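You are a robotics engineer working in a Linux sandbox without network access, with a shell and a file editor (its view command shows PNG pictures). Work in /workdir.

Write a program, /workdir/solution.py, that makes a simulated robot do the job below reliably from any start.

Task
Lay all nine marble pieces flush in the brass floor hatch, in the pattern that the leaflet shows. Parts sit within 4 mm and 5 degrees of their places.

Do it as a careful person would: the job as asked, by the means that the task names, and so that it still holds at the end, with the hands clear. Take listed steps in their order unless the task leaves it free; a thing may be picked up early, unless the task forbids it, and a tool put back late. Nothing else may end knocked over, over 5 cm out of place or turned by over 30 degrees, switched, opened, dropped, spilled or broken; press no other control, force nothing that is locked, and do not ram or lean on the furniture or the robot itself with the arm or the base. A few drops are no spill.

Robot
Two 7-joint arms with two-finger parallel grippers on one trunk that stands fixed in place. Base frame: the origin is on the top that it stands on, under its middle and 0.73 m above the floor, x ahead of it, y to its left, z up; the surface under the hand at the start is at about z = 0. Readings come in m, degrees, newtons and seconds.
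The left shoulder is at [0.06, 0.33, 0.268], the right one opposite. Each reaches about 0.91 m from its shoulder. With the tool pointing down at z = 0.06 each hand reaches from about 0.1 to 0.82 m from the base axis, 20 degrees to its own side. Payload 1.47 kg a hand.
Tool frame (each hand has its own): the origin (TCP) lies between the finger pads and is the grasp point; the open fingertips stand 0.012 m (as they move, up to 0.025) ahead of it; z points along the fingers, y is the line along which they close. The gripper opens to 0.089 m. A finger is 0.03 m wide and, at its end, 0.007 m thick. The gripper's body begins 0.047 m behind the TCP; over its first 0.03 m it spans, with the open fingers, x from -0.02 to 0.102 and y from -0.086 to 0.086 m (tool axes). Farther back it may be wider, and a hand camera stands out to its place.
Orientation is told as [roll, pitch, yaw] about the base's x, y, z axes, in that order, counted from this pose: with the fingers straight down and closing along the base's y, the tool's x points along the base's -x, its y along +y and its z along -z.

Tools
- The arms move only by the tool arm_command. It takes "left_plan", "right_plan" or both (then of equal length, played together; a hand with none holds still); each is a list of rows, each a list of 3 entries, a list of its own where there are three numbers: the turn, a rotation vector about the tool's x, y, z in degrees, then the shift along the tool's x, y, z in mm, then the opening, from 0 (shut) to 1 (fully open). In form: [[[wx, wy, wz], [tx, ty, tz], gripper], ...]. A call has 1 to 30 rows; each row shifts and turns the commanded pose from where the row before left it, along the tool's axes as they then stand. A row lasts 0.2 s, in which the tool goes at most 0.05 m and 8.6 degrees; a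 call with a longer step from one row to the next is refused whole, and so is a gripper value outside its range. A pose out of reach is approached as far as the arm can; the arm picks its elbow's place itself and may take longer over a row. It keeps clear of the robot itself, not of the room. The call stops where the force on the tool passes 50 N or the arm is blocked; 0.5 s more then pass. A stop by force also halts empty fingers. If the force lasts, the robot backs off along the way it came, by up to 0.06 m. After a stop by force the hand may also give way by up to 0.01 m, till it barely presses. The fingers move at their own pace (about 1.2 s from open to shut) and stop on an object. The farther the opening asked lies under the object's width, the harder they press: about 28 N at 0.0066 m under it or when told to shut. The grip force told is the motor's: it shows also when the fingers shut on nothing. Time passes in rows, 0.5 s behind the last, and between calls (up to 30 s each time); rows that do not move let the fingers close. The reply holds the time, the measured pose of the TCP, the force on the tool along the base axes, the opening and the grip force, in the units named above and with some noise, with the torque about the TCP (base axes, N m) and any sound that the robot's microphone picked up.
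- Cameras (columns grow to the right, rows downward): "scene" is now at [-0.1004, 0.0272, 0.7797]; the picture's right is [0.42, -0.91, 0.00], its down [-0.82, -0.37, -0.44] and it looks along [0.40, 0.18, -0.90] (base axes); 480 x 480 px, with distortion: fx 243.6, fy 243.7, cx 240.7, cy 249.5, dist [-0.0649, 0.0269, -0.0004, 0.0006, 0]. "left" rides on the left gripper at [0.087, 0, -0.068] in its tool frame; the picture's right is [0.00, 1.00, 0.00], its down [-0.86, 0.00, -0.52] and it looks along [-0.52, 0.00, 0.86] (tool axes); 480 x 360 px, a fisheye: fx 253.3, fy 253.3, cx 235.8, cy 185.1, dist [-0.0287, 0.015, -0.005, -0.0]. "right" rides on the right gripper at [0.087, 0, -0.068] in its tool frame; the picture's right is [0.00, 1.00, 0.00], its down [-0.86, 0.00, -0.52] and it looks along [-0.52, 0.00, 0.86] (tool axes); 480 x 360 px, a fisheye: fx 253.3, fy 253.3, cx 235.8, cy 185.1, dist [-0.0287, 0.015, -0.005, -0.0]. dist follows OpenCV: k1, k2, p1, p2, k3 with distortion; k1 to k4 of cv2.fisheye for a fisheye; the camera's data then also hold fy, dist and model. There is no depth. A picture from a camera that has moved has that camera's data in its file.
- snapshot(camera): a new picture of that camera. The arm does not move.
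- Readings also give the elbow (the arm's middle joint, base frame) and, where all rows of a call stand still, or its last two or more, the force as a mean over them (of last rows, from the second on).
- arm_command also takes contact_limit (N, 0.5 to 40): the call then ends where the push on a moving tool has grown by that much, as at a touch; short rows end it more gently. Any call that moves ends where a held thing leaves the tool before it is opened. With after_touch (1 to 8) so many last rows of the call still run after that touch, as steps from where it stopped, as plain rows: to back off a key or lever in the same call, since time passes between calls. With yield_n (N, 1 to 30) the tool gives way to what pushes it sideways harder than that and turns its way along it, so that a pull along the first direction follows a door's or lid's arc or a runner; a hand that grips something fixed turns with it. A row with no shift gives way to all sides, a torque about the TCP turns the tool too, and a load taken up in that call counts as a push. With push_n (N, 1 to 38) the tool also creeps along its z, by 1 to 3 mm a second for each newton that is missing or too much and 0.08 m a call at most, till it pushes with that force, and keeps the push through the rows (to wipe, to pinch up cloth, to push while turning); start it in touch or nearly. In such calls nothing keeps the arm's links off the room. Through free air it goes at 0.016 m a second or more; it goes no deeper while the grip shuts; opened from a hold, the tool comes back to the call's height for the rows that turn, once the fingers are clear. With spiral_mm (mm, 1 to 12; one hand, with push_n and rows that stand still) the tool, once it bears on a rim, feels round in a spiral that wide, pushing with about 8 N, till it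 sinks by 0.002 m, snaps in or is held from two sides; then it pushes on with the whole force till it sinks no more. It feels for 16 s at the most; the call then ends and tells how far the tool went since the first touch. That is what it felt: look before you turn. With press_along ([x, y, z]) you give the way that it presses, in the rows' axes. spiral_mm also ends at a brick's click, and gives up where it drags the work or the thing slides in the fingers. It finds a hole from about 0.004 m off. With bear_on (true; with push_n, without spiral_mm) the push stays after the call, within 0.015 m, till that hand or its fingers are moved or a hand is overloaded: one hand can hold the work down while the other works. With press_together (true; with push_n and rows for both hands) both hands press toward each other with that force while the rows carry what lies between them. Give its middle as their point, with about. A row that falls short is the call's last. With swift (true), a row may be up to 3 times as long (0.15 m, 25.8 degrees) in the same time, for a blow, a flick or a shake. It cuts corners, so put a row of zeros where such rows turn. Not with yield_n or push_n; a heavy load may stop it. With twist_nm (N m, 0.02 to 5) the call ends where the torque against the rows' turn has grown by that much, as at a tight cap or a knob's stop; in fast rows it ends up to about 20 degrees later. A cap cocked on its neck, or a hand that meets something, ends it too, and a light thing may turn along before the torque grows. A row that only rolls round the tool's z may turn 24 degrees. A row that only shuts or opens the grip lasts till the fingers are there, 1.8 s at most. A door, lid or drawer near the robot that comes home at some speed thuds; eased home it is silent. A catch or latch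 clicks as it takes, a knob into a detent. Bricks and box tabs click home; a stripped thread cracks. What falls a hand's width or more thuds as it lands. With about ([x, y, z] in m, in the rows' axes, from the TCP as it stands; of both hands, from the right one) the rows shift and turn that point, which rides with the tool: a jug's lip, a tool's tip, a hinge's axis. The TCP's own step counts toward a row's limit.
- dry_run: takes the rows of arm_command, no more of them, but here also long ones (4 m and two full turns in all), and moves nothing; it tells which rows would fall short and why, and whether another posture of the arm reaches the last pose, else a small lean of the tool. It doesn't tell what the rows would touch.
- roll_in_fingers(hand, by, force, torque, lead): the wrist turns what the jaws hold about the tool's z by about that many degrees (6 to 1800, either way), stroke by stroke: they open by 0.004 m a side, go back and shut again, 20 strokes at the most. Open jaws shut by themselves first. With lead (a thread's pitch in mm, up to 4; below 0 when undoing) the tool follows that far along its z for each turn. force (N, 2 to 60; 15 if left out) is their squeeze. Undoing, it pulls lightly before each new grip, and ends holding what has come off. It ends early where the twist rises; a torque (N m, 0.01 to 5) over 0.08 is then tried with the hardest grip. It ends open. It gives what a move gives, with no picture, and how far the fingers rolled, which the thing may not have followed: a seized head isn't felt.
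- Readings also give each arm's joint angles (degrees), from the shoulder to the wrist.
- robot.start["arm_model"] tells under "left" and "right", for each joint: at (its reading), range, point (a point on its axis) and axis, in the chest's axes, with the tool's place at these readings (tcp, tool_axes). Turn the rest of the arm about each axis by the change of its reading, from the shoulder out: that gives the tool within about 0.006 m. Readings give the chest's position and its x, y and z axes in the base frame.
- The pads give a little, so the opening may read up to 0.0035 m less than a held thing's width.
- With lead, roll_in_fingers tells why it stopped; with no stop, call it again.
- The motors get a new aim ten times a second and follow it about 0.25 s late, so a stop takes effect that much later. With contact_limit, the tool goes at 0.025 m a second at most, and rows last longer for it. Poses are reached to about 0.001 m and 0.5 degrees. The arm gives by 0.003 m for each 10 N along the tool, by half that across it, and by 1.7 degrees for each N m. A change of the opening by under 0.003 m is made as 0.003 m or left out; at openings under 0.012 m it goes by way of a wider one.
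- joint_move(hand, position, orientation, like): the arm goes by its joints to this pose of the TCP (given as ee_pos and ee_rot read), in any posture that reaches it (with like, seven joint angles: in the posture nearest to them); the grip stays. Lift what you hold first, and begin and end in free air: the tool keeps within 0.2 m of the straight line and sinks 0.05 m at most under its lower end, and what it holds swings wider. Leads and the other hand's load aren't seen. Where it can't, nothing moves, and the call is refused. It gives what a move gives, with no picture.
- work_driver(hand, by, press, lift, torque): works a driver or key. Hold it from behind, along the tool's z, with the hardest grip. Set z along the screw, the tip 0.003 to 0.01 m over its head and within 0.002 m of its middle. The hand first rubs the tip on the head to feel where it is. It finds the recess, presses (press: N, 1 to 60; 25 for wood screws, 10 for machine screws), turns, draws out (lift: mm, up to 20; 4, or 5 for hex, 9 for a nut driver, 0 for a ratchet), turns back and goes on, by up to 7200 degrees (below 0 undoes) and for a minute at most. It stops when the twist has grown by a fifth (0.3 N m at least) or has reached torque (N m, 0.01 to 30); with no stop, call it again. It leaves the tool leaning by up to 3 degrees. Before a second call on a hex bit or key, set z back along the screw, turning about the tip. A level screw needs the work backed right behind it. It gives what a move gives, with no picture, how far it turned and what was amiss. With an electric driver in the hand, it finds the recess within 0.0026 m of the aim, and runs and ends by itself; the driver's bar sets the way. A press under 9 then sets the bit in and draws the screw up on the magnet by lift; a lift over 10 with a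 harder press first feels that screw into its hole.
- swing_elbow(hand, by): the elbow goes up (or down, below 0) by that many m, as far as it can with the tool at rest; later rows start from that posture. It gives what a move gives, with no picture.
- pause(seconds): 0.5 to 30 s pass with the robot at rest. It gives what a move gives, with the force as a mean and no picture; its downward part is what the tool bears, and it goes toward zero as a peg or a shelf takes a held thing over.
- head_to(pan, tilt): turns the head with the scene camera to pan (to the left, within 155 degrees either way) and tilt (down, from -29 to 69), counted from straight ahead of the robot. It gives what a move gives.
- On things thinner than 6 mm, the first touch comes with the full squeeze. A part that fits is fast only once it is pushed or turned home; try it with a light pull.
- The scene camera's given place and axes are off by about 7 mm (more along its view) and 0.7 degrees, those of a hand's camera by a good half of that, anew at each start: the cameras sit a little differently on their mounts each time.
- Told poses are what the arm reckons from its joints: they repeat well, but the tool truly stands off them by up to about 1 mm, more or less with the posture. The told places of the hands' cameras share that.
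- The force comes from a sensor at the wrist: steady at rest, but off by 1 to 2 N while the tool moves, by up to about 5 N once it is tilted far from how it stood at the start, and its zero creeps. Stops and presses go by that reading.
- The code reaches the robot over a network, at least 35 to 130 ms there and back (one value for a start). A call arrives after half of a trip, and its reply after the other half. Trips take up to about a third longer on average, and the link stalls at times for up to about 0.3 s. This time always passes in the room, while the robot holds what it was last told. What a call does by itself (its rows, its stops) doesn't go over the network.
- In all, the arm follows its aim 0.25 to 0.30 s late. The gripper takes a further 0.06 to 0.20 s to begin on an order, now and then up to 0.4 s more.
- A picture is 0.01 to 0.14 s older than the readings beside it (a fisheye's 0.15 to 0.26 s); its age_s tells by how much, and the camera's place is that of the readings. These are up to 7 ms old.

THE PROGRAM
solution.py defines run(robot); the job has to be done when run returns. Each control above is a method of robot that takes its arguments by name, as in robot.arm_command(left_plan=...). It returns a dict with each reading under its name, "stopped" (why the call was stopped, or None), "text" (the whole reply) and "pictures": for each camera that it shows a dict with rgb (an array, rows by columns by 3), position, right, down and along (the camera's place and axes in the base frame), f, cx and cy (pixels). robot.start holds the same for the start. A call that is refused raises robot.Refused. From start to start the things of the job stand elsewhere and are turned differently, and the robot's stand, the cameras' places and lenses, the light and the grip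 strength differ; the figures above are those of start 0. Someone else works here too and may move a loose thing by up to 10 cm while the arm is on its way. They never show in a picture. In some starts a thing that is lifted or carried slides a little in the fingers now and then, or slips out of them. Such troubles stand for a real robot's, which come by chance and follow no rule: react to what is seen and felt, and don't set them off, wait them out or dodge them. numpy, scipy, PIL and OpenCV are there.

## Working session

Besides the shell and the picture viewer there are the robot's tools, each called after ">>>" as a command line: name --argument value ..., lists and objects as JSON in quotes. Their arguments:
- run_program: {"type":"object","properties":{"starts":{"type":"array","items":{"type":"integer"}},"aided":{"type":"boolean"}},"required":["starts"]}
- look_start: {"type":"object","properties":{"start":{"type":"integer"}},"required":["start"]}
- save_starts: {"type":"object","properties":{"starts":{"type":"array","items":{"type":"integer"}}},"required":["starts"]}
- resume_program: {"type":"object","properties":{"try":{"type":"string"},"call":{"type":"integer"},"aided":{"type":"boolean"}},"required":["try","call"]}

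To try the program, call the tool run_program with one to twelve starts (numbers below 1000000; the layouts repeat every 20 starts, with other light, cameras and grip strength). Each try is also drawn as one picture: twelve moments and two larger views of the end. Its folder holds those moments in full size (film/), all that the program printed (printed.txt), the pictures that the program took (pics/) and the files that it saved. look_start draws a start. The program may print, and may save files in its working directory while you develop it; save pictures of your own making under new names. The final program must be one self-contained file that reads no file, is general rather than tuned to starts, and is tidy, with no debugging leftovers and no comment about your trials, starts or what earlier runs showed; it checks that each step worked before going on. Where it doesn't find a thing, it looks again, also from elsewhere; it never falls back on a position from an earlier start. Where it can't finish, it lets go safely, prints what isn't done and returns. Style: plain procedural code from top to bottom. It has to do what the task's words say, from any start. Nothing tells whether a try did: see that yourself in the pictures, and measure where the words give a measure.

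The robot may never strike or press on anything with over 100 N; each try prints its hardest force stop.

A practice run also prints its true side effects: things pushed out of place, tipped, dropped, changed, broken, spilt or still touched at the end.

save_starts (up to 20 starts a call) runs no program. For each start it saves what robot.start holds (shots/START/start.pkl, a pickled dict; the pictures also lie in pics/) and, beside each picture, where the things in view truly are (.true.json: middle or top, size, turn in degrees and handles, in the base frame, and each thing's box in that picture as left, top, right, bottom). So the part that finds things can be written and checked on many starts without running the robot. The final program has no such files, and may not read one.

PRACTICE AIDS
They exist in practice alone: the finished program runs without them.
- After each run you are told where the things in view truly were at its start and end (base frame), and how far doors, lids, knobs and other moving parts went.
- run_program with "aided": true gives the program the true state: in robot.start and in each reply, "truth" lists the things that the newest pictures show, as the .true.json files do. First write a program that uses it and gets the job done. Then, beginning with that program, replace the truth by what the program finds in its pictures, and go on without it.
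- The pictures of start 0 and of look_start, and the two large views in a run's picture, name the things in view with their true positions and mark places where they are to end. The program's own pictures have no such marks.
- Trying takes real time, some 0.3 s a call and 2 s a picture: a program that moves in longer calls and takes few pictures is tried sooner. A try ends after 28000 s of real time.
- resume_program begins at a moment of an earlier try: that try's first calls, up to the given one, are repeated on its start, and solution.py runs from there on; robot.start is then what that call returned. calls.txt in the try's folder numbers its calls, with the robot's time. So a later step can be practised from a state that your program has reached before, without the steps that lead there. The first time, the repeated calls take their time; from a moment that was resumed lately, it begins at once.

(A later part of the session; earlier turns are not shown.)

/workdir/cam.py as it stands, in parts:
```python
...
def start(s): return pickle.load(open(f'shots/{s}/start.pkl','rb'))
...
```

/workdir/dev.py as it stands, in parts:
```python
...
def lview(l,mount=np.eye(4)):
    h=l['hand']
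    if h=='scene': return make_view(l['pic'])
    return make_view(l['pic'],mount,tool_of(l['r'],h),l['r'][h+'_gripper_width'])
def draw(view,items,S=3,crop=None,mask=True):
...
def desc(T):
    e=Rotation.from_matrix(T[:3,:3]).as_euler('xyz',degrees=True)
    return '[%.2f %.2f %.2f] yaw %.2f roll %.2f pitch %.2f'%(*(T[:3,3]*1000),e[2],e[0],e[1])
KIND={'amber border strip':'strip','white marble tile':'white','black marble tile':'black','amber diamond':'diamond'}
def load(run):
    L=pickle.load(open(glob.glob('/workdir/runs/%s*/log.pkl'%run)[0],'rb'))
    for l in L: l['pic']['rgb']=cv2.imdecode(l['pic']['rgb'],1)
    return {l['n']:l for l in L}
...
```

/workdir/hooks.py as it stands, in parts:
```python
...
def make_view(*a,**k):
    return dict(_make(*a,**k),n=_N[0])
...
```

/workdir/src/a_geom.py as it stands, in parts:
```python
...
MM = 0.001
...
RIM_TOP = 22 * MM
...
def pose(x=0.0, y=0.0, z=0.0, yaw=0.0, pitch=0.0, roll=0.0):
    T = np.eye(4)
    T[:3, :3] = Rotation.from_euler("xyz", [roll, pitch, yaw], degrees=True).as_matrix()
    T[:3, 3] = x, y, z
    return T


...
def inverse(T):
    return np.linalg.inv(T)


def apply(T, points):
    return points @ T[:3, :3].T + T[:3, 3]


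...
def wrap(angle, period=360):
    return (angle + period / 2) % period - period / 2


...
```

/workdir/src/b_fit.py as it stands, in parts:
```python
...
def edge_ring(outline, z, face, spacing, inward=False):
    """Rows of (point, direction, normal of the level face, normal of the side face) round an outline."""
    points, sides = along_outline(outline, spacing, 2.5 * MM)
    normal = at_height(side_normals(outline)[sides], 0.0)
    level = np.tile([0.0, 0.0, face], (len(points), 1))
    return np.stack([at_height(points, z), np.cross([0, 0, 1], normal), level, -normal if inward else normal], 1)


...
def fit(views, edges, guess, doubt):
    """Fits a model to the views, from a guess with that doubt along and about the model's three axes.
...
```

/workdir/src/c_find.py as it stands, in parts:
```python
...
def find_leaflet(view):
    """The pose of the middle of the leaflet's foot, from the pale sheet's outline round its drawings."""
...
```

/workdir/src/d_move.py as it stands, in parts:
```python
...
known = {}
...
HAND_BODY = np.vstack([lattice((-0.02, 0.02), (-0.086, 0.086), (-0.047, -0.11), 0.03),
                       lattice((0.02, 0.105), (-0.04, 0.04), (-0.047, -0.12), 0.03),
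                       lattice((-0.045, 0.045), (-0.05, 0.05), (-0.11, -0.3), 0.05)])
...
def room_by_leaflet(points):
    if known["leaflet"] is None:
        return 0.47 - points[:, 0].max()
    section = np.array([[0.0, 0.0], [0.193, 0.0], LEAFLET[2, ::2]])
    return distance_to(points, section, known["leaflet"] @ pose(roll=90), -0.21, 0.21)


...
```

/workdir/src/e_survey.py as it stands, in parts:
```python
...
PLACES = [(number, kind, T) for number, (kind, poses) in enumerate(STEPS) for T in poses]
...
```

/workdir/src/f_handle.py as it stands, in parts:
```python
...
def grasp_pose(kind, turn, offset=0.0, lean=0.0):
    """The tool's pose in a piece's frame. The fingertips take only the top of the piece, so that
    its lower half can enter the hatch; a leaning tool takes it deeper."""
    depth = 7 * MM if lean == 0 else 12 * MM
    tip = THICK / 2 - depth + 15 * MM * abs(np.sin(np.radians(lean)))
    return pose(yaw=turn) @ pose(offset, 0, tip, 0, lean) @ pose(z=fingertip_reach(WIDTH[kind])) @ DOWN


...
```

```bash
cd /workdir; cat src/e_survey.py src/f_handle.py
```

```text
# ---------------------------------------------------------------- getting to know the table

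STEPS = [("strip", [pose(62.5 * MM, 0, -THICK / 2, 90), pose(-62.5 * MM, 0, -THICK / 2, -90)]),
         ("strip", [pose(0, 62.5 * MM, -THICK / 2, 180), pose(0, -62.5 * MM, -THICK / 2, 0)]),
         ("white", [pose(25 * MM, -25 * MM, -THICK / 2, -90), pose(-25 * MM, 25 * MM, -THICK / 2, 90)]),
         ("black", [pose(25 * MM, 25 * MM, -THICK / 2, 0), pose(-25 * MM, -25 * MM, -THICK / 2, 180)]),
         ("diamond", [pose(0, 0, -THICK / 2, 45)])]
# The nine places in the hatch's frame, as (step of the leaflet, kind, pose).
PLACES = [(number, kind, T) for number, (kind, poses) in enumerate(STEPS) for T in poses]
HATCH_DOUBT = [1.5 * MM, 1.5 * MM, 0.7 * MM, 0.1, 0.1, 0.5]


def laid_pieces():
    return [(PLACES[place][1], known["hatch"] @ T) for place, T in known["laid"].items()]


def missing(kind):
    """How many pieces of the kind are neither laid nor known to lie somewhere."""
    return sum(k == kind for _, k, _ in PLACES) - sum(k == kind for k, _ in laid_pieces() + known["loose"])


def spot_hatch(robot):
    """Finds the hatch and the leaflet with the head camera, turning the head if need be."""
    for direction in (None, (15, 62), (40, 55), (-20, 55), (10, 40)):
        if direction:
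            known["reading"] = robot.head_to(pan=direction[0], tilt=direction[1])
        view = look_from_head(robot)
        known["hatch"], known["leaflet"] = find_hatch(view), find_leaflet(view)
        if known["hatch"] is not None:
            return True
    return False


def follow_hatch(view):
    """Measures the hatch anew, searching the whole view if it has been moved. Tells whether it was seen."""
    T, support = fit([view], EDGES["hatch"], known["hatch"], HATCH_DOUBT)
    if support < 0.6:
        guess = find_hatch(view)
        if guess is None:
            return False
        guess = guess @ pose(yaw=90 * round(wrap(yaw_of(known["hatch"]) - yaw_of(guess)) / 90))
        T, support = fit([view], EDGES["hatch"], guess, [4 * MM, 4 * MM, 3 * MM, 0.1, 0.1, 2])
    if support > 0.5:
        known["hatch"] = level_pose(T, T[2, 3])
    return support > 0.5


def calibrate(robot, hand):
    """Measures the hand camera's mount on the hatch. Tells whether the views then agree."""
    take_turn(robot, hand)
    known["mount"][hand], views = np.eye(4), []
    for heading, height in ((45, 0.2), (0, 0.1), (90, 0.09), (135, 0.15)):
        x, y, _ = known["hatch"][:3, 3]
        if travel(robot, hand, upright(x, y, height, SIDE[hand] * heading), height):
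            views.append(look(robot, hand))
            if len(views) == 1 and not follow_hatch(views[0]):
                return False
    result = fit_mount(views, level_pose(known["hatch"], RIM_TOP))
    if result is None:
        return False
    mount, hatch = result
    fits = [fit([dict(view, pose=view["pose"] @ mount)], EDGES["hatch"], hatch, HATCH_DOUBT)[0] for view in views]
    known["mount"][hand], known["hatch"] = mount, level_pose(hatch, RIM_TOP)
    return max(np.hypot(*(T - hatch)[:2, 3]) for T in fits) < 1.5 * MM


def note_pieces(views, area=WORKSPACE):
    """Adds the missing pieces that the views show to the loose ones."""
    for kind in OUTLINE:
        if missing(kind) > 0:
            found = find_pieces(views, kind, missing(kind), laid_pieces() + known["loose"], area)
            known["loose"] += [(kind, T) for T in found]


def survey(robot, hand, shift=0.0):
    """Looks over the hand's side of the table from three places."""
    take_turn(robot, hand)
    views, side = [], SIDE[hand]
    for x, out in ((0.33, 0.17), (0.27, 0.3), (0.33, 0.43)):
        station = upright(x + shift, known["hatch"][1, 3] + side * (out - 2 * shift), 0.26, side * 90, 20)
        if travel(robot, hand, station, 0.2):
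            views.append(look(robot, hand))
    note_pieces(views)


# ---------------------------------------------------------------- choosing a piece and a grasp

WIDTH = {kind: np.ptp(outline[:, 1]) for kind, outline in OUTLINE.items()}
JAW_PLAY = 10 * MM
CARRY_HEIGHT = 0.078


def grasp_pose(kind, turn, offset=0.0, lean=0.0):
    """The tool's pose in a piece's frame. The fingertips take only the top of the piece, so that
    its lower half can enter the hatch; a leaning tool takes it deeper."""
    depth = 7 * MM if lean == 0 else 12 * MM
    tip = THICK / 2 - depth + 15 * MM * abs(np.sin(np.radians(lean)))
    return pose(yaw=turn) @ pose(offset, 0, tip, 0, lean) @ pose(z=fingertip_reach(WIDTH[kind])) @ DOWN


def finger_points(kind):
    """The room that the fingers need beside a piece, as points in the tool frame."""
    half, tip = WIDTH[kind] / 2, fingertip_reach(WIDTH[kind])
    pad = lattice((-15 * MM, 15 * MM), (half + MM, half + JAW_PLAY / 2 + 8 * MM), (tip, tip - 24 * MM), 6 * MM)
    return np.vstack([pad, pad * [1, -1, 1]])


def awkwardness(hand, tool):
    """0 for a tool pose with room to spare, more as it gets tight, infinite where it can't be."""
    body = apply(tool, HAND_BODY)
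    leaflet, reach, columns = room_by_leaflet(body), room_in_reach(hand, tool), room_by_robot(body)
    floor = body[:, 2].min() - 33 * MM
    if leaflet < 12 * MM or reach < 0 or columns < 0 or floor < 0:
        return np.inf
    wrist = abs(wrist_angle(hand, tool) - 180)
    shortfalls = [1 - leaflet / 0.06, 1 - reach / 0.04, 1 - columns / 0.04, 1 - floor / 0.025, (wrist - 155) / 40]
    return sum(max(0.0, s) for s in shortfalls) + np.hypot(*(tool[:3, 3] - SHOULDER[hand])[:2])


def grasps_of(index, leaning):
    """The grasps on a loose piece that have room for the fingers, as (cost, grasp)."""
    kind, T = known["loose"][index]
    others = laid_pieces() + known["loose"][:index] + known["loose"][index + 1:]
    turns = (0, 180) if kind == "strip" else (0, 90, 180, 270)
    offsets = ((0, 0.015, -0.015, 0.03, -0.03) if leaning else (0, 0.015, -0.015)) if kind == "strip" else (0,)
    grasps = []
    for turn in turns:
        for offset in offsets:
            for lean in (15, -15, 30, 45) if leaning else (0,):
                grasp = grasp_pose(kind, turn, offset, lean)
                room = room_by_pieces(apply(T @ grasp, finger_points(kind)), others)
                if room > 0:
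                    cost = 2 * max(0.0, 1 - room / (5 * MM)) + 60 * abs(offset) + abs(lean) / 30 + tilt_of(T) / 100
                    grasps.append((cost, grasp))
    return grasps


def plans_for(places):
    """Ways to get on with the given places, best first, as (piece, hand, grasp, place).

    A piece that can't be taken upright is first fetched to a better spot; its place is then None.
    """
    plans = []
    for index, (kind, T) in enumerate(known["loose"]):
        if kind != PLACES[places[0]][1]:
            continue
        for leaning in (False, True):
            for cost, grasp in grasps_of(index, leaning):
                for hand in SIDE:
                    pick = cost + awkwardness(hand, T @ grasp) + 0.3 * (hand != known["busy"])
                    plans.append((pick + 10, index, hand, grasp, None))
                    for place in () if leaning or pick == np.inf else places:
                        for turn in (0, 90, 180, 270) if kind == "diamond" else (0,):
                            put = awkwardness(hand, known["hatch"] @ PLACES[place][2] @ pose(yaw=turn) @ grasp)
                            plans.append((pick + put, index, hand, grasp, place))
    return [plan[1:] for plan in sorted(plans, key=lambda plan: plan[0]) if plan[0] < np.inf]


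# ---------------------------------------------------------------- picking

def sight_piece(views, index):
    """Measures a loose piece anew. Tells whether it still lies where it was thought to."""
    kind, before = known["loose"][index]
    T, support = fit_piece(views[-1:], kind, before, any_way_round=len(views) == 1)
    if support < 0.6 or contrast(views[-1], kind, T) < 0.3:
        del known["loose"][index]
        note_pieces(views[-1:], before[:2, 3] + np.array([[-0.16], [0.16]]))
        return False
    known["loose"][index] = (kind, fit_piece(views, kind, T)[0] if len(views) > 1 else T)
    return mismatch(before, known["loose"][index][1]) < 25 * MM


def holding(hand, kind):
    return abs(reading(hand, "gripper_width") - WIDTH[kind] + MM) < 4 * MM


def viewpoint(hand, tool, number):
    """The poses to look from on the way to a grasp: from either side of the piece, then from close by."""
    distance, swing = ((0.11, 30), (0.07, -30), (0.04, 0))[number]
    wrist = wrist_angle(hand, tool)
    return backed_off(tool, distance) @ pose(yaw=wrist - np.clip(wrist + swing, 0, 360))


def pick(robot, hand, index, grasp):
    """Takes a piece that the hand hovers over. Gives its pose in the tool frame, or None."""
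    kind, views = known["loose"][index][0], []
    for number in range(3):
        if number > 0:
            move(robot, hand, [viewpoint(hand, known["loose"][index][1] @ grasp, number)], settle=1)
        views.append(look(robot, hand))
        if not sight_piece(views, index):
            return None
    T = known["loose"][index][1]
    tool = T @ grasp
    move(robot, hand, [backed_off(tool, 14 * MM)], step=15 * MM, contact_limit=4)
    creep(robot, hand, [tool])
    if mismatch(tool_pose(hand), tool) < 4 * MM:
        set_opening(robot, hand, WIDTH[kind] - 12 * MM)
        if holding(hand, kind):
            slide = step_of(inverse(tool) @ tool_pose(hand)) * [1, 0, 1, 0, 1, 0]
            del known["loose"][index]
            move(robot, hand, [backed_off(known["aim"][hand], 12 * MM)], step=6 * MM)
            return inverse(grasp @ nudge(slide))
    set_opening(robot, hand, WIDTH[kind] + JAW_PLAY)
    move(robot, hand, [backed_off(known["aim"][hand], 45 * MM)])
    return None


def sight_held(view, kind, held):
    """Measures how the piece sits in the fingers, which let it slide and pivot only along their pads."""
    tool, axes = view["tool"], np.abs(held[:3, :3].T)
    best = (None, 0.45)
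    for slide, pivot, bonus in ((0.5 * MM, 0.5, 0.0), (4 * MM, 6, -0.05)):
        doubt = np.concatenate([axes @ [slide, 0.7 * MM, slide], axes @ [0.4, pivot, 0.5]])
        T, support = fit([view], EDGES[kind], tool @ held, doubt)
        if support + bonus > best[1]:
            best = (inverse(tool) @ T, support + bonus)
    return best[0]


def let_go(robot, hand, kind):
    """Opens just so far that the piece slides down between the pads, and withdraws."""
    set_opening(robot, hand, WIDTH[kind] + 2.5 * MM)
    set_opening(robot, hand, WIDTH[kind] + 8 * MM)
    move(robot, hand, [backed_off(known["aim"][hand], 20 * MM)], step=10 * MM)


def set_aside(robot, hand, kind, held):
    """Puts the held piece down on the nearest free spot where it is easy to take upright."""
    now = known["aim"][hand] @ held
    things = [footprint(k, T) for k, T in known["loose"]] + [apply(known["hatch"], at_height(RIM_OUTER * SQUARE, 0))[:, :2]]
    spots = []
    for x in np.arange(0.18, 0.45, 0.015):
        for y in known["hatch"][1, 3] + np.arange(-0.36, 0.36, 0.015):
            for yaw in (yaw_of(now), yaw_of(now) + wrap(90 - yaw_of(now), 180)):
                T = pose(x, y, THICK, yaw)
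                room = min(gap_between(footprint(kind, T), other) for other in things)
                if room > 22 * MM:
                    ease = min(awkwardness(h, T @ grasp_pose(kind, turn)) for h in SIDE for turn in (0, 180))
                    spots.append((ease + awkwardness(hand, T @ inverse(held)) + 3 * mismatch(now, T) - 10 * min(room, 0.04), T))
    for _, T in sorted(spots, key=lambda spot: spot[0])[:40:4]:
        tool = T @ inverse(held)
        if travel(robot, hand, raised(tool, 30 * MM), tool[2, 3] + 40 * MM, apply(held, corners(kind)), [tool]):
            break
        if not holding(hand, kind):
            return
    move(robot, hand, [raised(known["aim"][hand], THICK / 2 - 2 * MM - (known["aim"][hand] @ held)[2, 3])],
         step=2 * MM, contact_limit=2.5)
    if holding(hand, kind):
        known["loose"].append((kind, tool_pose(hand) @ held))
    let_go(robot, hand, kind)


# ---------------------------------------------------------------- laying

def room_in_hatch(kind, T):
    """The smallest gap from a piece posed in the hatch's frame to the rim and to the laid pieces."""
    outline = footprint(kind, T)
    gaps = [gap_between(outline, footprint(PLACES[place][1], other)) for place, other in known["laid"].items()]
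    return min(gaps + [WALL - np.abs(outline).max()])


def entry_pose(place):
    """The pose near a place that leaves the widest gap all round, and that gap."""
    _, kind, T = PLACES[place]
    shifts = np.arange(-8, 9) * 0.25 * MM
    options = [(room_in_hatch(kind, pose(x, y) @ T), x, y) for x in shifts for y in shifts]
    room, x, y = max(options, key=lambda o: min(o[0], 0.3 * MM) - 0.4 * np.hypot(o[1], o[2]))
    return pose(x, y) @ T, room


def sight_laid(views, place):
    """Measures a piece that lies in the hatch. Gives its pose in the hatch's frame and its support."""
    kind = PLACES[place][1]
    top = EDGES[kind][EDGES[kind][:, 2, 2] > 0]
    T, support = fit(views, top, known["hatch"] @ known["laid"][place], [0.8 * MM, 0.8 * MM, 0, 0, 0, 1])
    return inverse(known["hatch"]) @ T, support


def wrench(hand):
    return np.concatenate([reading(hand, "wrist_force"), reading(hand, "wrist_torque")])


def seat(robot, hand, kind, goal):
    """Lowers the held piece to the goal, giving way to what pushes it sideways. Tells whether it got there."""
    move(robot, hand, [], settle=3)
    free = wrench(hand)
    aim = pose(*(known["aim"][hand] - tool_pose(hand))[:2, 3]) @ goal
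    for push in range(14):
        felt, height = wrench(hand) - free, tool_pose(hand)[2, 3]
        if not holding(hand, kind) or np.linalg.norm(felt[3:5]) > 0.45:
            return False
        if height < goal[2, 3] + MM and np.linalg.norm(felt[:2]) < 2:
            break
        aim = pose(*(felt[:2] * 0.2 * MM)) @ aim @ pose(yaw=-2 * felt[5])
        aim[2, 3] = max(goal[2, 3] - MM * (felt[2] > 3), height - 2.5 * MM - 0.2 * MM * push)
        move(robot, hand, [aim], step=1.5 * MM, settle=3)
    return tool_pose(hand)[2, 3] < goal[2, 3] + 3 * MM


def press_home(robot, hand):
    """Presses on the piece under the hand with shut fingers. Tells whether its top is level with the rim."""
    set_opening(robot, hand, 0.0)
    x, y = known["aim"][hand][:2, 3]
    flush = upright(x, y, RIM_TOP + fingertip_reach(0.0), heading_of(known["aim"][hand]))
    move(robot, hand, [raised(flush, 12 * MM)])
    creep(robot, hand, [raised(flush, -3 * MM)], force=12)
    proud = tool_pose(hand)[2, 3] - flush[2, 3]
    move(robot, hand, [raised(flush, 30 * MM)])
    return abs(proud) < 1.8 * MM


def align(robot, hand, kind, held, target):
    """Brings the held piece to hover over the target, a pose in the hatch's frame.

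    Gives the piece's pose in the tool frame, or None where it can't be laid as it is held.
    """
    for attempt in range(6):
        tool = known["hatch"] @ target @ inverse(held)
        hover = raised(tool, THICK + 4 * MM)
        if tilt_of(tool) > 8 or not holding(hand, kind):
            return None
        if attempt > 0 and mismatch(hover, known["aim"][hand]) < 2.5 * MM:
            return held
        if attempt == 0 or mismatch(hover, known["aim"][hand]) > 40 * MM:
            if not travel(robot, hand, raised(hover, 16 * MM), CARRY_HEIGHT, apply(held, corners(kind)), [tool]):
                return None
        else:
            move(robot, hand, [raised(hover, 4 * MM), hover], step=10 * MM, settle=1)
        view = look(robot, hand)
        held = sight_held(view, kind, held) if holding(hand, kind) else None
        if held is None or not follow_hatch(cover(view, apply(view["tool"] @ held, corners(kind)))):
            return None
    return None


def lay(robot, hand, kind, held, place):
    """Brings the held piece into its place and lets go of it there, or else somewhere safe."""
    entry, _ = entry_pose(place)
    turns = (0, 90, 180, 270) if kind == "diamond" else (0,)
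    spin = min((pose(yaw=turn) for turn in turns),
               key=lambda S: awkwardness(hand, known["hatch"] @ entry @ S @ inverse(held)))
    inward = pose(*(-1.5 * MM * unit(entry[:2, 3]))) @ entry
    for target in (entry, inward, entry @ pose(x=1.5 * MM), entry @ pose(x=-1.5 * MM)):
        seen = align(robot, hand, kind, held, target @ spin)
        if seen is None:
            break
        held = seen
        tips = box([-15 * MM, 15 * MM], [0.0], [fingertip_reach(WIDTH[kind])])
        gripped = THICK / 2 - apply(inverse(held), tips)[:, 2].min()
        if gripped > THICK - 4 * MM:
            break
        if seat(robot, hand, kind, raised(known["hatch"] @ target @ spin @ inverse(held), gripped + 1.2 * MM)):
            inside = level_pose(inverse(known["hatch"]) @ tool_pose(hand) @ held @ inverse(spin), -THICK / 2)
            let_go(robot, hand, kind)
            if press_home(robot, hand):
                known["laid"][place] = inside
            return
        move(robot, hand, [raised(known["aim"][hand], 12 * MM)], step=6 * MM)
    if holding(hand, kind):
        move(robot, hand, [raised(known["aim"][hand], max(0.0, CARRY_HEIGHT - known["aim"][hand][2, 3]))])
        set_aside(robot, hand, kind, held)


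def inspect(robot, hand):
    """Looks at the hatch and measures the laid pieces."""
    heading = heading_of(known["aim"][hand])
    above = upright(*known["hatch"][:2, 3], 0.105, heading) @ pose(x=-0.02)
    known["opening"][hand] = 60 * MM
    travel(robot, hand, above, CARRY_HEIGHT)
    view = look(robot, hand)
    follow_hatch(view)
    for place in known["laid"]:
        known["laid"][place], support = sight_laid([view], place)


# ---------------------------------------------------------------- the job

def work_on(robot, places):
    """One try at getting a piece into one of the places."""
    kind = PLACES[places[0]][1]
    for index, hand, grasp, place in plans_for(places)[:30]:
        take_turn(robot, hand)
        known["busy"] = hand
        tool = known["loose"][index][1] @ grasp
        known["opening"][hand] = WIDTH[kind] + JAW_PLAY
        if travel(robot, hand, viewpoint(hand, tool, 0), 0.11, onward=[tool]):
            break
    else:
        return
    held = pick(robot, hand, index, grasp)
    if held is None:
        return
    if place is None:
        set_aside(robot, hand, kind, held)
    else:
        lay(robot, hand, kind, held, place)
        if place in known["laid"]:
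            inspect(robot, hand)


def run(robot):
    known.update(reading=robot.start, leaflet=None, loose=[], laid={}, busy="left",
                 opening={hand: FULL_OPENING for hand in SIDE}, mount={hand: np.eye(4) for hand in SIDE})
    known["aim"] = {hand: tool_pose(hand) for hand in SIDE}
    for hand in SIDE:
        park(robot, hand)
    spot_hatch(robot)
    for hand in ("right", "left"):
        calibrate(robot, hand)
        survey(robot, hand)
    for _ in range(13):
        todo = [place for place in range(len(PLACES)) if place not in known["laid"]]
        if not todo:
            break
        work_on(robot, [place for place in todo if PLACES[place][0] == PLACES[todo[0]][0]])
    for hand in SIDE:
        park(robot, hand)
```

```bash
cd /workdir; cat build.sh hooks.py watch.py dev.py cam.py mkexp.py p
```

```text
#!/bin/bash
cd /workdir; cat src/[a-z]_*.py > solution.py
if [ "$1" = dev ]; then cat watch.py hooks.py >> solution.py; fi
python3 -m py_compile solution.py && wc -l solution.py


# ---- development recorder
import pickle as _pk, time as _tm, traceback as _tb, sys as _sys
_LOG=[]; _N=[0]; _TRUTH=[None]
_KIND={'amber border strip':'strip','white marble tile':'white','black marble tile':'black','amber diamond':'diamond','floor hatch':'hatch','leaflet':'leaflet'}
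def _d(T):
    if isinstance(T,np.ndarray) and T.shape==(4,4):
        if T[2,2]<0: T=T@DOWN
        e=Rotation.from_matrix(T[:3,:3]).as_euler('xyz',degrees=True)
        return '[%.1f %.1f %.1f|y%.1f r%.1f p%.1f]'%(*(T[:3,3]*1000),e[2],e[0],e[1])
    if isinstance(T,dict): return 'view%s'%T.get('n','') if 'image' in T else '{'+', '.join('%s:%s'%(k,_d(v)) for k,v in T.items())+'}'
    if isinstance(T,(list,tuple)): return '('+', '.join(_d(x) for x in T)+')'
    if isinstance(T,(float,np.floating)): return '%.4g'%T
    if isinstance(T,np.ndarray): return 'arr'
    if hasattr(T,'Refused'): return ''
    return str(T)
class _Rob:
    def __init__(s,r): s.r=r; s.start=r.start; s.Refused=r.Refused
    def __getattr__(s,name):
        def f(**kw):
            out=getattr(s.r,name)(**kw); _N[0]+=1
            if name=='snapshot':
                h=kw['camera']
                _LOG.append(dict(n=_N[0],hand=h,tag=_sys._getframe(2).f_code.co_name,pic=out['pictures'][h],truth=out.get('truth'),r={k:v for k,v in known['reading'].items() if k not in('pictures','text','truth')},
                    known=_pk.loads(_pk.dumps({k:v for k,v in known.items() if k!='reading'}))))
                if out.get('truth'):
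                    now={}
                    for t in out['truth']:
                        if t['name'] in _KIND: now[(_KIND[t['name']],tuple(t['centre']),t['yaw'],t['tilt'])]=1
                    if _TRUTH[0] is None: _TRUTH[0]={}
                    new=[k for k in now if k not in _TRUTH[0]]; _TRUTH[0].update(now)
                    if new: print('   #%d TRUTH'%_N[0],new)
            elif name=='dry_run':
                if 'fall short' in out['text']: print('   #%d dry'%_N[0],out['text'][:200])
            elif name in('arm_command','joint_move'):
                h=kw.get('hand') or ('left' if 'left_plan' in kw else 'right')
                if out['stopped'] or 'sound' in out['text'] or 'heard' in out['text'] or 'fall short' in out['text'] or 'fell short' in out['text']:
                    print('   #%d'%_N[0],name,h,out[h+'_ee_pos'],'w',out[h+'_gripper_width'],'F',out[h+'_wrist_force'],(out['stopped'] or '')[:110],[l for l in out['text'].split('\n') if 'sound' in l or 'heard' in l or 'short' in l])
            return out
        return f
def _watch(name,after=None):
    g=globals()[name]
    def f(*a,**k):
        r=g(*a,**k)
        print('#%d'%_N[0],name,_d([x for x in a if not isinstance(x,_Rob)]),'->',_d(r),after() if after else '')
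        return r
    globals()[name]=f
_make=make_view
def make_view(*a,**k):
    return dict(_make(*a,**k),n=_N[0])
for _n,_a in _WATCH: 
    if _n in globals(): _watch(_n,_a)
_run=run
def run(robot):
    t=_tm.time()
    try: _run(_Rob(robot))
    except Exception: print(_tb.format_exc())
    print('END calls',_N[0],'real',round(_tm.time()-t),'laid',_d({p:inverse(PLACES[p][2])@T for p,T in known['laid'].items()}))
    for l in _LOG: l['pic']=dict(l['pic'],rgb=cv2.imencode('.png',l['pic']['rgb'])[1])
    _pk.dump(_LOG,open('log.pkl','wb'))
    print(' '*3000)

_WATCH=[('spot_hatch',lambda:_d([known['hatch'],known['leaflet']])),('calibrate',lambda:_d([known['mount'],known['hatch'],known['leaflet']])),('note_pieces',lambda:_d(known['loose'])),
 ('sight_piece',lambda:_d(_PF[0])),('pick',None),('sight_held',None),('follow_hatch',lambda:_d(known['hatch'])),('entry_pose',None),('sight_laid',None),('lay',lambda:_d(list(known['laid'].values())[-1:])),('set_aside',lambda:_d(known['loose'][-1:])),
 ('seat',lambda:_d(tool_pose(known['busy']))),('press_home',None),('snug',None),('survey',None),('inspect',None),
 ('creep',lambda:_d(tool_pose(known['busy']))+' w%.4f'%reading(known['busy'],'gripper_width')),('work_on',lambda:'='*20)]
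_PF=[None]; _fp=fit_piece
def fit_piece(*a,**k):
    _PF[0]=_fp(*a,**k); return _PF[0]
_wr=wrench
def wrench(h):
    w=_wr(h); print('      w',_d(inverse(known['hatch'])@tool_pose(h)),np.round(w,2).tolist()); return w
import pickle,glob,time,json
from PIL import Image
for f in sorted(glob.glob('/workdir/src/[a-z]_*.py')): exec(compile(open(f).read(),f,'exec'))
DOWN=np.diag([-1.,1,-1,1])
def tool_of(r,h):
    a=r[h+'_ee_rot']; return pose(*r[h+'_ee_pos'],yaw=a[2],pitch=a[1],roll=a[0])@DOWN
def lview(l,mount=np.eye(4)):
    h=l['hand']
    if h=='scene': return make_view(l['pic'])
    return make_view(l['pic'],mount,tool_of(l['r'],h),l['r'][h+'_gripper_width'])
def draw(view,items,S=3,crop=None,mask=True):
    im=cv2.resize(view['image'],None,fx=S,fy=S,interpolation=cv2.INTER_CUBIC).clip(0,255).astype(np.uint8)
    if mask:
        c,_=cv2.findContours(cv2.resize(view['clear'],None,fx=S,fy=S,interpolation=cv2.INTER_NEAREST),cv2.RETR_LIST,cv2.CHAIN_APPROX_NONE); cv2.drawContours(im,c,-1,(0,160,255),1)
    for edges,T in items:
        e=trace(view,edges,T,3)[3]
        for u in to_pixels(view,apply(T,e[:,0])): cv2.circle(im,tuple(np.round(((u+0.5)*S-0.5)*8).astype(int)),8,(0,255,0),-1,cv2.LINE_AA,3)
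    if crop:
        u=(to_pixels(view,items[0][1][:3,3])*S).astype(int); im=np.pad(im,((crop,crop),(crop,crop),(0,0))); u=np.clip(u,0,[im.shape[1]-2*crop,im.shape[0]-2*crop]); im=im[u[1]:u[1]+2*crop,u[0]:u[0]+2*crop]
    return im
def sheet(ims,n,name='v/a.png'):
    ims=list(ims); ims+=[ims[0]*0]*(-len(ims)%n)
    Image.fromarray(np.vstack([np.hstack(ims[i:i+n]) for i in range(0,len(ims),n)])).save('/workdir/'+name)
def desc(T):
    e=Rotation.from_matrix(T[:3,:3]).as_euler('xyz',degrees=True)
    return '[%.2f %.2f %.2f] yaw %.2f roll %.2f pitch %.2f'%(*(T[:3,3]*1000),e[2],e[0],e[1])
KIND={'amber border strip':'strip','white marble tile':'white','black marble tile':'black','amber diamond':'diamond'}
def load(run):
    L=pickle.load(open(glob.glob('/workdir/runs/%s*/log.pkl'%run)[0],'rb'))
    for l in L: l['pic']['rgb']=cv2.imdecode(l['pic']['rgb'],1)
    return {l['n']:l for l in L}
def kview(l): return lview(l,l['known']['mount'].get(l['hand'],np.eye(4)))
def zoom(l,u,v,r=50,S=8,g=0.6):
    im=np.pad(l['pic']['rgb'],((r,r),(r,r),(0,0)))[v:v+2*r,u:u+2*r].astype(np.float32)
    return (255*(cv2.resize(im,None,fx=S,fy=S,interpolation=cv2.INTER_CUBIC).clip(0,255)/255)**g).astype(np.uint8)
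import numpy as np, cv2, json, pickle
def project(p, P):
    P=np.asarray(P,float); d=P-np.asarray(p['position'])
    x=d@np.asarray(p['right']); y=d@np.asarray(p['down']); z=d@np.asarray(p['along'])
    k=p['dist']
    if p['model']=='fisheye':
        r=np.hypot(x,y); th=np.arctan2(r,z); t2=th*th
        s=th*(1+t2*(k[0]+t2*(k[1]+t2*(k[2]+t2*k[3]))))/np.maximum(r,1e-12)
        u,v=x*s,y*s
    else:
        a,b=x/z,y/z; r2=a*a+b*b; g=1+r2*(k[0]+r2*(k[1]+r2*k[4]))
        u=a*g+2*k[2]*a*b+k[3]*(r2+2*a*a); v=b*g+k[2]*(r2+2*b*b)+2*k[3]*a*b
    return np.stack([p['f']*u+p['cx'],p['fy']*v+p['cy']],-1)
def plane_view(p,o,ex,ey,w,h,res):
    i,j=np.meshgrid(np.arange(w),np.arange(h))
    P=np.asarray(o)+(i[...,None]-w/2)*res*np.asarray(ex)+(j[...,None]-h/2)*res*np.asarray(ey)
    uv=project(p,P).astype(np.float32)
    return cv2.remap(p['rgb'],uv[...,0],uv[...,1],cv2.INTER_CUBIC)
def start(s): return pickle.load(open(f'shots/{s}/start.pkl','rb'))
def truth(s): return json.load(open(f'shots/{s}/pics/000_scene.true.json'))['things']
"""usage: mkexp.py RUN CALL expfile  -> solution.py that restores `known` from that run's log and runs exp's run()"""
import sys,pickle,glob,base64,subprocess
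run,call,exp=sys.argv[1],int(sys.argv[2]),sys.argv[3]
L=pickle.load(open(glob.glob('/workdir/runs/%s*/log.pkl'%run)[0],'rb'))
l=[l for l in L if l['n']<=call][-1]
src=''.join(open(f).read() for f in sorted(glob.glob('/workdir/src/[a-z]_*.py')))
k=dict(l['known'],reading=l['r'])
src+='\nimport pickle,base64\nknown.update(pickle.loads(base64.b64decode(%r)))\n'%base64.b64encode(pickle.dumps(k))
src+=open(exp).read()+open('/workdir/watch.py').read()+open('/workdir/hooks.py').read()
open('/workdir/solution.py','w').write(src)
#!/bin/bash
# p RUN START [from] [to]
grep -v '^ *$' /workdir/runs/$1_start$2/printed.txt | sed -e 's/stopped in row [0-9]* (\(left\|right\) hand): //' -e 's/the force on the tool changed by as much as was asked.*/TOUCH/' -e 's/ r-\?0.0 p-\?0.0//g' | cut -c1-${W:-190} | sed -n "${3:-1},${4:-\$}p"
```

View /workdir/start0/pics/000_scene.png

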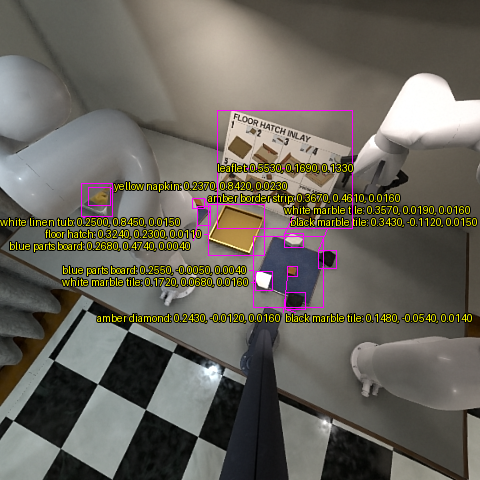

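```bash
cd /workdir; ls runs; ls runs/011_start2; python3 - <<'E'
import json
t=json.load(open('shots/2/pics/000_scene.true.json'))
for x in t['things']: print(x)
E
W=170 ./p 011 2 1 60
```

```text
002_start1
003_start8
004_start8
005_start1
006_start16
007_start16
008_start16
009_start16
010_start16
011_start16
011_start2
011_start3
012_start16
calls.txt
film
film.png
log.pkl
pics
printed.txt
solution.py
{'name': 'floor hatch', 'centre': [0.333, 0.165, 0.011], 'size': [0.162, 0.162, 0.022], 'yaw': -99.0, 'tilt': 0, 'foot_top_z': [0.0, 0.022], 'box': [189, 186, 255, 245]}
{'name': 'amber border strip', 'centre': [0.231, 0.38, 0.016], 'size': [0.149, 0.024, 0.016], 'yaw': -90.0, 'tilt': 0, 'foot_top_z': [0.008, 0.024], 'box': [127, 220, 171, 237]}
{'name': 'white marble tile', 'centre': [0.271, 0.025, 0.016], 'size': [0.049, 0.049, 0.016], 'yaw': 104.0, 'tilt': 0, 'foot_top_z': [0.008, 0.024], 'box': [253, 231, 269, 248]}
{'name': 'amber border strip', 'centre': [0.286, 0.411, 0.016], 'size': [0.149, 0.024, 0.016], 'yaw': 91.0, 'tilt': 0, 'foot_top_z': [0.008, 0.024], 'box': [127, 203, 170, 219]}
{'name': 'black marble tile', 'centre': [0.283, -0.135, 0.016], 'size': [0.049, 0.049, 0.016], 'yaw': 161.0, 'tilt': 0, 'foot_top_z': [0.008, 0.024], 'box': [300, 239, 323, 258]}
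{'name': 'amber border strip', 'centre': [0.343, 0.38, 0.016], 'size': [0.149, 0.024, 0.016], 'yaw': -90.0, 'tilt': 0, 'foot_top_z': [0.008, 0.024], 'box': [139, 192, 181, 207]}
{'name': 'white marble tile', 'centre': [0.381, -0.012, 0.016], 'size': [0.049, 0.049, 0.016], 'yaw': 150.0, 'tilt': 0, 'foot_top_z': [0.008, 0.024], 'box': [268, 205, 289, 223]}
{'name': 'amber border strip', 'centre': [0.399, 0.38, 0.016], 'size': [0.149, 0.024, 0.016], 'yaw': -90.0, 'tilt': 0, 'foot_top_z': [0.008, 0.024], 'box': [145, 179, 186, 194]}
{'name': 'black marble tile', 'centre': [0.125, -0.147, 0.008], 'size': [0.049, 0.049, 0.016], 'yaw': -74.0, 'tilt': 0, 'foot_top_z': [0.0, 0.016], 'box': [299, 287, 319, 306]}
{'name': 'amber diamond', 'centre': [0.305, -0.055, 0.016], 'size': [0.026, 0.026, 0.016], 'yaw': -90.0, 'tilt': 0, 'foot_top_z': [0.008, 0.024], 'box': [282, 230, 293, 241]}
{'name': 'leaflet', 'centre': [0.573, 0.221, 0.133], 'size': [0.42, 0.193, 0.265], 'yaw': -84.0, 'tilt': 0, 'foot_top_z': [0.0, 0.265], 'box': [151, 76, 296, 186]}
{'name': 'blue parts board', 'centre': [0.315, 0.38, 0.004], 'size': [0.19, 0.22, 0.008], 'yaw': -90.0, 'tilt': 0, 'foot_top_z': [0.0, 0.008], 'box': [124, 177, 196, 243]}
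{'name': 'blue parts board', 'centre': [0.305, -0.055, 0.004], 'size': [0.2, 0.2, 0.008], 'yaw': -90.0, 'tilt': 0, 'foot_top_z': [0.0, 0.008], 'box': [250, 205, 321, 273]}
   #5 TRUTH [('hatch', (0.333, 0.165, 0.011), -99.0, 0), ('strip', (0.231, 0.38, 0.016), -90.0, 0), ('white', (0.271, 0.025, 0.016), 104.0, 0), ('strip', (0.286, 0.411, 0
#5 spot_hatch () -> True ([330.0 170.0 22.0|y-9.0], [480.0 220.0 0.0|y3.0])
   #9 TRUTH [('leaflet', (0.573, 0.221, 0.133), -84.0, 0)]
#9 follow_hatch (view9) -> True [333.1 168.5 20.6|y-8.8]
#18 calibrate (right) -> True ({left:[0.0 0.0 0.0|y0.0], right:[2.5 -2.0 -2.7|y-0.1 r-0.3 p-0.0]}, [332.9 166.1 22.0|y-8.7], [480.0 220.0 0.0|y3.0])
#27 note_pieces ((view21, view24, view27)) -> None ((white, [269.4 25.8 15.2|y104.3]), (white, [379.7 -10.2 15.7|y150.8 r-2.5 p1.4]), (black, [124.1 -146.5 6.3|y-75.9 r-1
#27 survey (right) -> None 
#33 follow_hatch (view33) -> True [330.9 164.1 22.7|y-9.0]
#42 calibrate (left) -> True ({left:[1.7 -0.3 1.2|y0.1 r0.0 p0.1], right:[2.5 -2.0 -2.7|y-0.1 r-0.3 p-0.0]}, [334.3 165.1 22.0|y-9.0], [480.0 220.0 0.0|y3.0])
#51 note_pieces ((view45, view48, view51)) -> None ((white, [269.4 25.8 15.2|y104.3]), (white, [379.7 -10.2 15.7|y150.8 r-2.5 p1.4]), (black, [124.1 -146.5 6.3|y-75.9 r-1
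#51 survey (left) -> None 
#54 sight_piece ((view54), 7) -> True ([286.7 410.3 17.6|y90.6 r4.5 p1.1], 0.9007)
#56 sight_piece ((view54, view56), 7) -> True ([286.9 410.8 17.0|y90.4 r1.8 p1.0], 0.7549)
#58 sight_piece ((view54, view56, view58), 7) -> True ([287.1 410.9 17.0|y90.6], 0.7742)
#60 creep (left, ([287.1 410.9 42.9|y90.6])) -> True [286.7 410.7 42.4|y90.6 r0.0 p-0.1] w0.0340
#62 pick (left, 7, [0.0 0.0 25.9|y0.0]) -> [-0.2 0.0 25.3|y0.0 r0.0 p0.1] 
#62 entry_pose (1) -> ([-62.5 0.0 -8.0|y-90.0], 0.0006) 
   #65 TRUTH [('strip', (0.272, 0.175, 0.049), -99.0, 0)]
#65 sight_held (view65, strip, [-0.2 0.0 25.3|y0.0 r0.0 p0.1]) -> [-0.3 0.5 26.1|y0.1 r0.1 p0.4] 
#65 follow_hatch (view65) -> True [333.7 164.8 20.1|y-9.1]
   #67 TRUTH [('strip', (0.271, 0.174, 0.032), -99.0, 0)]
#67 sight_held (view67, strip, [-0.3 0.5 26.1|y0.1 r0.1 p0.4]) -> [-0.4 0.6 26.2|y0.0 r0.3 p-0.0] 
#67 follow_hatch (view67) -> True [333.8 164.6 20.3|y-9.0]
      w [-63.2 0.0 37.8|y-90.2 r0.2 p-0.4] [-0.1, -0.1, -1.7, 0.01, -0.02, 0.01]
      w [-63.2 0.0 37.8|y-90.2 r0.2 p-0.4] [-0.1, -0.1, -1.7, 0.01, -0.02, 0.01]
      w [-62.8 1.1 35.2|y-90.1 r0.4 p0.2] [-0.6, 0.1, -1.3, -0.01, -0.09, 0.0]
      w [-63.2 0.9 32.0|y-90.1 r0.4 p0.2] [-0.1, -0.4, -1.5, 0.05, -0.02, 0.01]
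      w [-63.1 0.9 29.1|y-90.1 r0.4 p0.2] [0.3, 0.1, -1.4, -0.01, 0.03, 0.01]
      w [-62.8 0.8 27.1|y-90.1 r0.4 p0.2] [0.8, 0.4, 1.8, -0.06, 0.09, 0.0]
      w [-62.7 0.8 27.0|y-90.2 r0.2 p0.1] [-1.0, 1.7, 6.9, -0.07, 0.22, -0.03]
      w [-62.7 0.8 27.1|y-90.1 r0.3 p0.0] [-0.9, -0.5, 7.3, -0.15, 0.24, 0.0]
      w [-62.4 1.0 27.0|y-90.1 r0.1 p0.0] [-1.2, -1.1, 6.3, 0.08, 0.19, 0.02]
#75 seat (left, strip, [271.4 174.9 46.4|y-99.0 r0.3 p0.0]) -> True [272.3 175.4 47.3|y-99.1 r0.1 p0.0]
   #81 arm_command left [0.2716, 0.1755, 0.0464] w 0.0 F [-0.3, -0.1, 0.2] TOUCH
#81 creep (left, ([271.3 175.9 43.2|y-99.2])) -> False [271.6 175.5 46.4|y-99.1 r0.2 p0.0] w0.0000
#82 press_home (left) -> True 
#82 lay (left, strip, [-0.2 0.0 25.3|y0.0 r0.0 p0.1], 1) -> None ([-61.8 0.6 -8.0|y-90.1])
   #85 TRUTH [('strip', (0.273, 0.175, 0.014), -99.0, 0)]
#85 follow_hatch (view85) -> True [334.5 164.7 22.8|y-9.1]
#85 sight_laid ((view85), 1) -> ([-61.7 0.4 -8.0|y-90.0], 0.9069) 
#85 inspect (left) -> None 
#85 work_on ((0, 1)) -> None ====================
#88 sight_piece ((view88), 6) -> True ([344.5 380.6 17.2|y-90.3 r4.5 p-0.0], 0.8467)
#90 sight_piece ((view88, view90), 6) -> True ([344.0 380.3 16.7|y-90.1], 0.7644)
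#92 sight_piece ((view88, view90, view92), 6) -> True ([342.8 380.0 15.7|y-90.1 r-6.4 p0.2], 0.7835)
#94 creep (left, ([345.7 379.9 41.5|y-90.1 r-6.4 p0.2])) -> True [345.4 379.8 41.7|y-90.0 r-6.1 p0.3] w0.0340
#96 pick (left, 6, [0.0 0.0 25.9|y0.0]) -> [0.1 0.0 26.0|y0.0 r0.0 p-0.1] 
#96 entry_pose (0) -> ([62.5 0.0 -8.0|y90.0], 0.0006) 
   #99 TRUTH [('strip', (0.396, 0.155, 0.051), 81.0, 6)]
#99 sight_held (view99, strip, [0.1 0.0 26.0|y0.0 r0.0 p-0.1]) -> [-0.3 -0.6 26.1|y0.2 r-0.2 p0.0] 
#99 follow_hatch (view99) -> True [334.4 165.3 23.0|y-9.1]
   #101 TRUTH [('strip', (0.396, 0.155, 0.036), 81.0, 6)]
#101 sight_held (view101, strip, [-0.3 -0.6 26.1|y0.2 r-0.2 p0.0]) -> [2.1 -1.0 23.1|y-0.4 r-0.3 p1.9] 
#101 follow_hatch (view101) -> True [334.5 164.9 23.0|y-9.1]
   #103 TRUTH [('strip', (0.395, 0.158, 0.032), 81.0, 6)]
#103 sight_held (view103, strip, [2.1 -1.0 23.1|y-0.4 r-0.3 p1.9]) -> [3.7 -1.3 20.6|y-0.7 r-0.4 p3.1] 
#103 follow_hatch (view103) -> True [334.8 165.1 21.1|y-9.0]
   #105 TRUTH [('strip', (0.397, 0.16, 0.029), 81.0, 7)]
#105 sight_held (view105, strip, [3.7 -1.3 20.6|y-0.7 r-0.4 p3.1]) -> [3.7 -1.0 20.5|y-0.8 r-0.4 p3.3] 
#105 follow_hatch (view105) -> True [334.4 165.1 20.7|y-9.0]
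```

```bash
cd /workdir; cat > t5.py <<'E'
from dev import *
import cam
def alltruth(s):
    out={}
    for c in ('scene','left','right'):
        for t in json.load(open(f'shots/{s}/pics/000_{c}.true.json'))['things']: out[(t['name'],tuple(t['centre']))]=t
    return list(out.values())
if __name__=='__main__':
  for s in range(20):
    tr=alltruth(s); st=cam.start(s)
    L=[t for t in tr if t['name']=='leaflet'][0]; H=[t for t in tr if t['name']=='floor hatch'][0]
    yaw=wrap(L['yaw']+90,180)
    Lt=pose(*L['centre'][:2],0,yaw)@pose(x=-0.0965)
    v=make_view(st['pictures']['scene']); Le=find_leaflet(v)
    known.update(leaflet=Lt,hatch=pose(*H['centre'][:2],RIM_TOP,wrap(H['yaw'],90)))
    rooms=[]
    for n,k,T in PLACES:
        best=max(room_by_leaflet(apply(known['hatch']@T@grasp_pose(k,turn),HAND_BODY)) for turn in ((0,180) if k=='strip' else (0,90,180,270)))
        rooms.append(round(best*1000))
    pr=[]
    for t in tr:
        if t['name'] in KIND:
            k=KIND[t['name']]; T=pose(*t['centre'],t['yaw'])
            pr.append(round(1000*max(room_by_leaflet(apply(T@grasp_pose(k,turn),HAND_BODY)) for turn in ((0,180) if k=='strip' else (0,90,180,270)))))
    print(s,'err',None if Le is None else desc(inverse(Lt)@Le)[:38],'place',min(rooms),'pick',min(pr),len(pr),[t['name'] for t in tr if t['name'] not in KIND and t['name'] not in('leaflet','floor hatch','blue parts board')])
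E
python3 t5.py
```

```text
0 err [-6.82 7.40 0.00] yaw -1.00 roll 0.00  place 26 pick 61 9 ['yellow napkin', 'white linen tub']
1 err [8.73 6.60 0.00] yaw 3.00 roll 0.00 pi place 54 pick 26 9 []
2 err [-2.90 1.40 0.00] yaw -0.00 roll 0.00  place 39 pick 16 9 []
3 err [44.91 -4.52 0.00] yaw 4.00 roll 0.00  place 33 pick 22 9 []
4 err [-2.73 1.81 0.00] yaw -0.00 roll 0.00  place 92 pick 37 9 []
5 err [29.27 11.18 0.00] yaw -1.00 roll 0.00 place 70 pick 86 9 []
6 err [3.44 -2.38 0.00] yaw 2.00 roll 0.00 p place 33 pick 41 9 []
7 err [18.64 -9.59 0.00] yaw 2.00 roll 0.00  place 56 pick 27 9 []
8 err [-5.50 -1.00 0.00] yaw 0.00 roll 0.00  place 46 pick 32 9 []
9 err [12.37 6.53 0.00] yaw 1.00 roll 0.00 p place 32 pick 46 9 []
10 err [22.96 9.15 0.00] yaw -1.00 roll 0.00  place 19 pick 13 9 []
11 err [10.85 7.99 0.00] yaw -1.00 roll 0.00  place 73 pick 37 9 []
12 err [22.42 -3.71 0.00] yaw 2.00 roll 0.00  place 56 pick 31 9 []
13 err [16.63 -8.40 0.00] yaw 1.00 roll 0.00  place 57 pick 34 9 []
14 err [-1.14 8.97 0.00] yaw -1.00 roll 0.00  place 41 pick 25 9 []
15 err [2.33 2.22 0.00] yaw -2.00 roll 0.00 p place 84 pick 21 9 ['yellow napkin', 'white linen tub']
16 err [21.50 -15.00 0.00] yaw 3.00 roll 0.00 place 32 pick 43 9 []
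17 err [22.89 8.15 0.00] yaw 2.00 roll 0.00 p place 33 pick 9 9 []
18 err [14.51 1.43 0.00] yaw 2.00 roll 0.00 p place 77 pick 32 9 []
19 err [14.70 12.43 0.00] yaw 2.00 roll 0.00  place 60 pick 25 9 []
```

```bash
cd /workdir; cat > t6.py <<'E'
from t5 import *
import sys
def leaflet_edges():
    sheet=pose(pitch=-np.degrees(np.arctan2(0.265,0.135)))
    L=np.hypot(0.265,0.135)
    ring=edge_ring(np.array([[0,-0.21],[L,-0.21],[L,0.21],[0,0.21]]),0.0,1,10*MM)
    return ring@sheet[:3,:3].T
E=leaflet_edges()
ims=[]
for run,s in (('011_start2',2),('011_start3',3),('011_start16',16)):
    log=load(run); ls=[l for l in log.values() if l['tag']=='calibrate']
    last=list(log.values())[-1]['known']
    tr=alltruth(s); L=[t for t in tr if t['name']=='leaflet'][0]
    Lt=pose(*L['centre'][:2],0,wrap(L['yaw']+90,180))@pose(x=-0.0965)
    print(run,desc(inverse(Lt)@last['leaflet']))
    for hand in ('right','left'):
        views=[lview(l,last['mount'][hand]) for l in ls if l['hand']==hand]
        t=time.time()
        res=[fit(views,E,last['leaflet']@pose(x=dx),[8*MM,10*MM,0,0,0,3]) for dx in np.arange(-60,21,15)*MM]
        for T,sup in res: print('   ',hand,desc(inverse(Lt)@T)[:36],round(sup,2))
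        print(time.time()-t)
        T=max(res,key=support_of)[0]
        if hand=='right': ims+=[draw(v,[(E,T)],1) for v in views]
sheet(ims,4)
E
python3 t6.py
```

```text
011_start2 [3.90 8.73 0.00] yaw -3.00 roll 0.00 pitch 0.00
    right [-58.63 -4.68 0.00] yaw -10.86 roll  0.36
    right [-58.78 -4.22 0.00] yaw -10.99 roll  0.36
    right [0.05 2.76 0.00] yaw -0.29 roll -0.0 0.81
    right [0.06 2.73 0.00] yaw -0.29 roll -0.0 0.81
    right [0.70 1.91 0.00] yaw 0.05 roll 0.00  0.81
    right [0.08 2.76 0.00] yaw -0.29 roll -0.0 0.81
0.22081661224365234
    left [-53.35 18.44 0.00] yaw -8.70 roll 0 0.32
    left [-48.36 35.08 0.00] yaw -7.05 roll 0 0.33
    left [1.34 -0.01 0.00] yaw 0.12 roll -0.0 0.75
    left [1.35 -0.00 0.00] yaw 0.12 roll -0.0 0.75
    left [1.36 -0.00 0.00] yaw 0.12 roll -0.0 0.75
    left [1.40 -0.03 0.00] yaw 0.12 roll 0.00 0.75
0.21907949447631836
011_start3 [15.72 6.06 0.00] yaw 1.00 roll 0.00 pitch 0.00
    right [-61.56 -18.44 -0.00] yaw -0.74 roll 0.35
    right [2.08 3.10 0.00] yaw -1.14 roll 0.00 0.76
    right [1.72 0.84 -0.00] yaw -0.17 roll -0. 0.77
    right [1.97 1.02 0.00] yaw -0.21 roll -0.0 0.77
    right [2.01 1.05 0.00] yaw -0.23 roll -0.0 0.77
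    right [5.90 2.61 -0.00] yaw -0.17 roll 0.0 0.71
0.20525908470153809
    left [-47.02 0.02 0.00] yaw -1.03 roll 0. 0.36
    left [-46.70 4.60 0.00] yaw -1.47 roll 0. 0.38
    left [1.07 2.66 0.00] yaw -0.62 roll -0.0 0.8
    left [1.09 2.67 0.00] yaw -0.61 roll 0.00 0.8
    left [1.11 2.67 0.00] yaw -0.61 roll 0.00 0.8
    left [1.12 2.69 -0.00] yaw -0.61 roll 0.0 0.8
0.19180035591125488
011_start16 [21.50 -15.00 0.00] yaw 3.00 roll 0.00 pitch 0.00
    right [-19.62 -31.69 0.00] yaw 11.89 roll  0.34
    right [0.76 -3.42 0.00] yaw 0.48 roll -0.0 0.76
    right [0.75 -3.42 0.00] yaw 0.47 roll -0.0 0.76
    right [0.92 -3.21 0.00] yaw 0.38 roll 0.00 0.76
    right [0.93 -3.17 0.00] yaw 0.38 roll 0.00 0.76
    right [4.29 -1.83 -0.00] yaw 0.47 roll 0.0 0.73
0.20838022232055664
    left [-63.76 -33.36 -0.00] yaw -1.64 roll 0.31
    left [-1.14 -0.23 0.00] yaw 0.47 roll 0.0 0.77
    left [-1.13 -0.23 0.00] yaw 0.47 roll 0.0 0.77
    left [-0.31 1.76 -0.00] yaw -0.04 roll 0. 0.78
    left [-1.11 -0.20 0.00] yaw 0.47 roll 0.0 0.78
    left [3.98 -3.23 -0.00] yaw 0.17 roll -0. 0.72
0.18148541450500488
```

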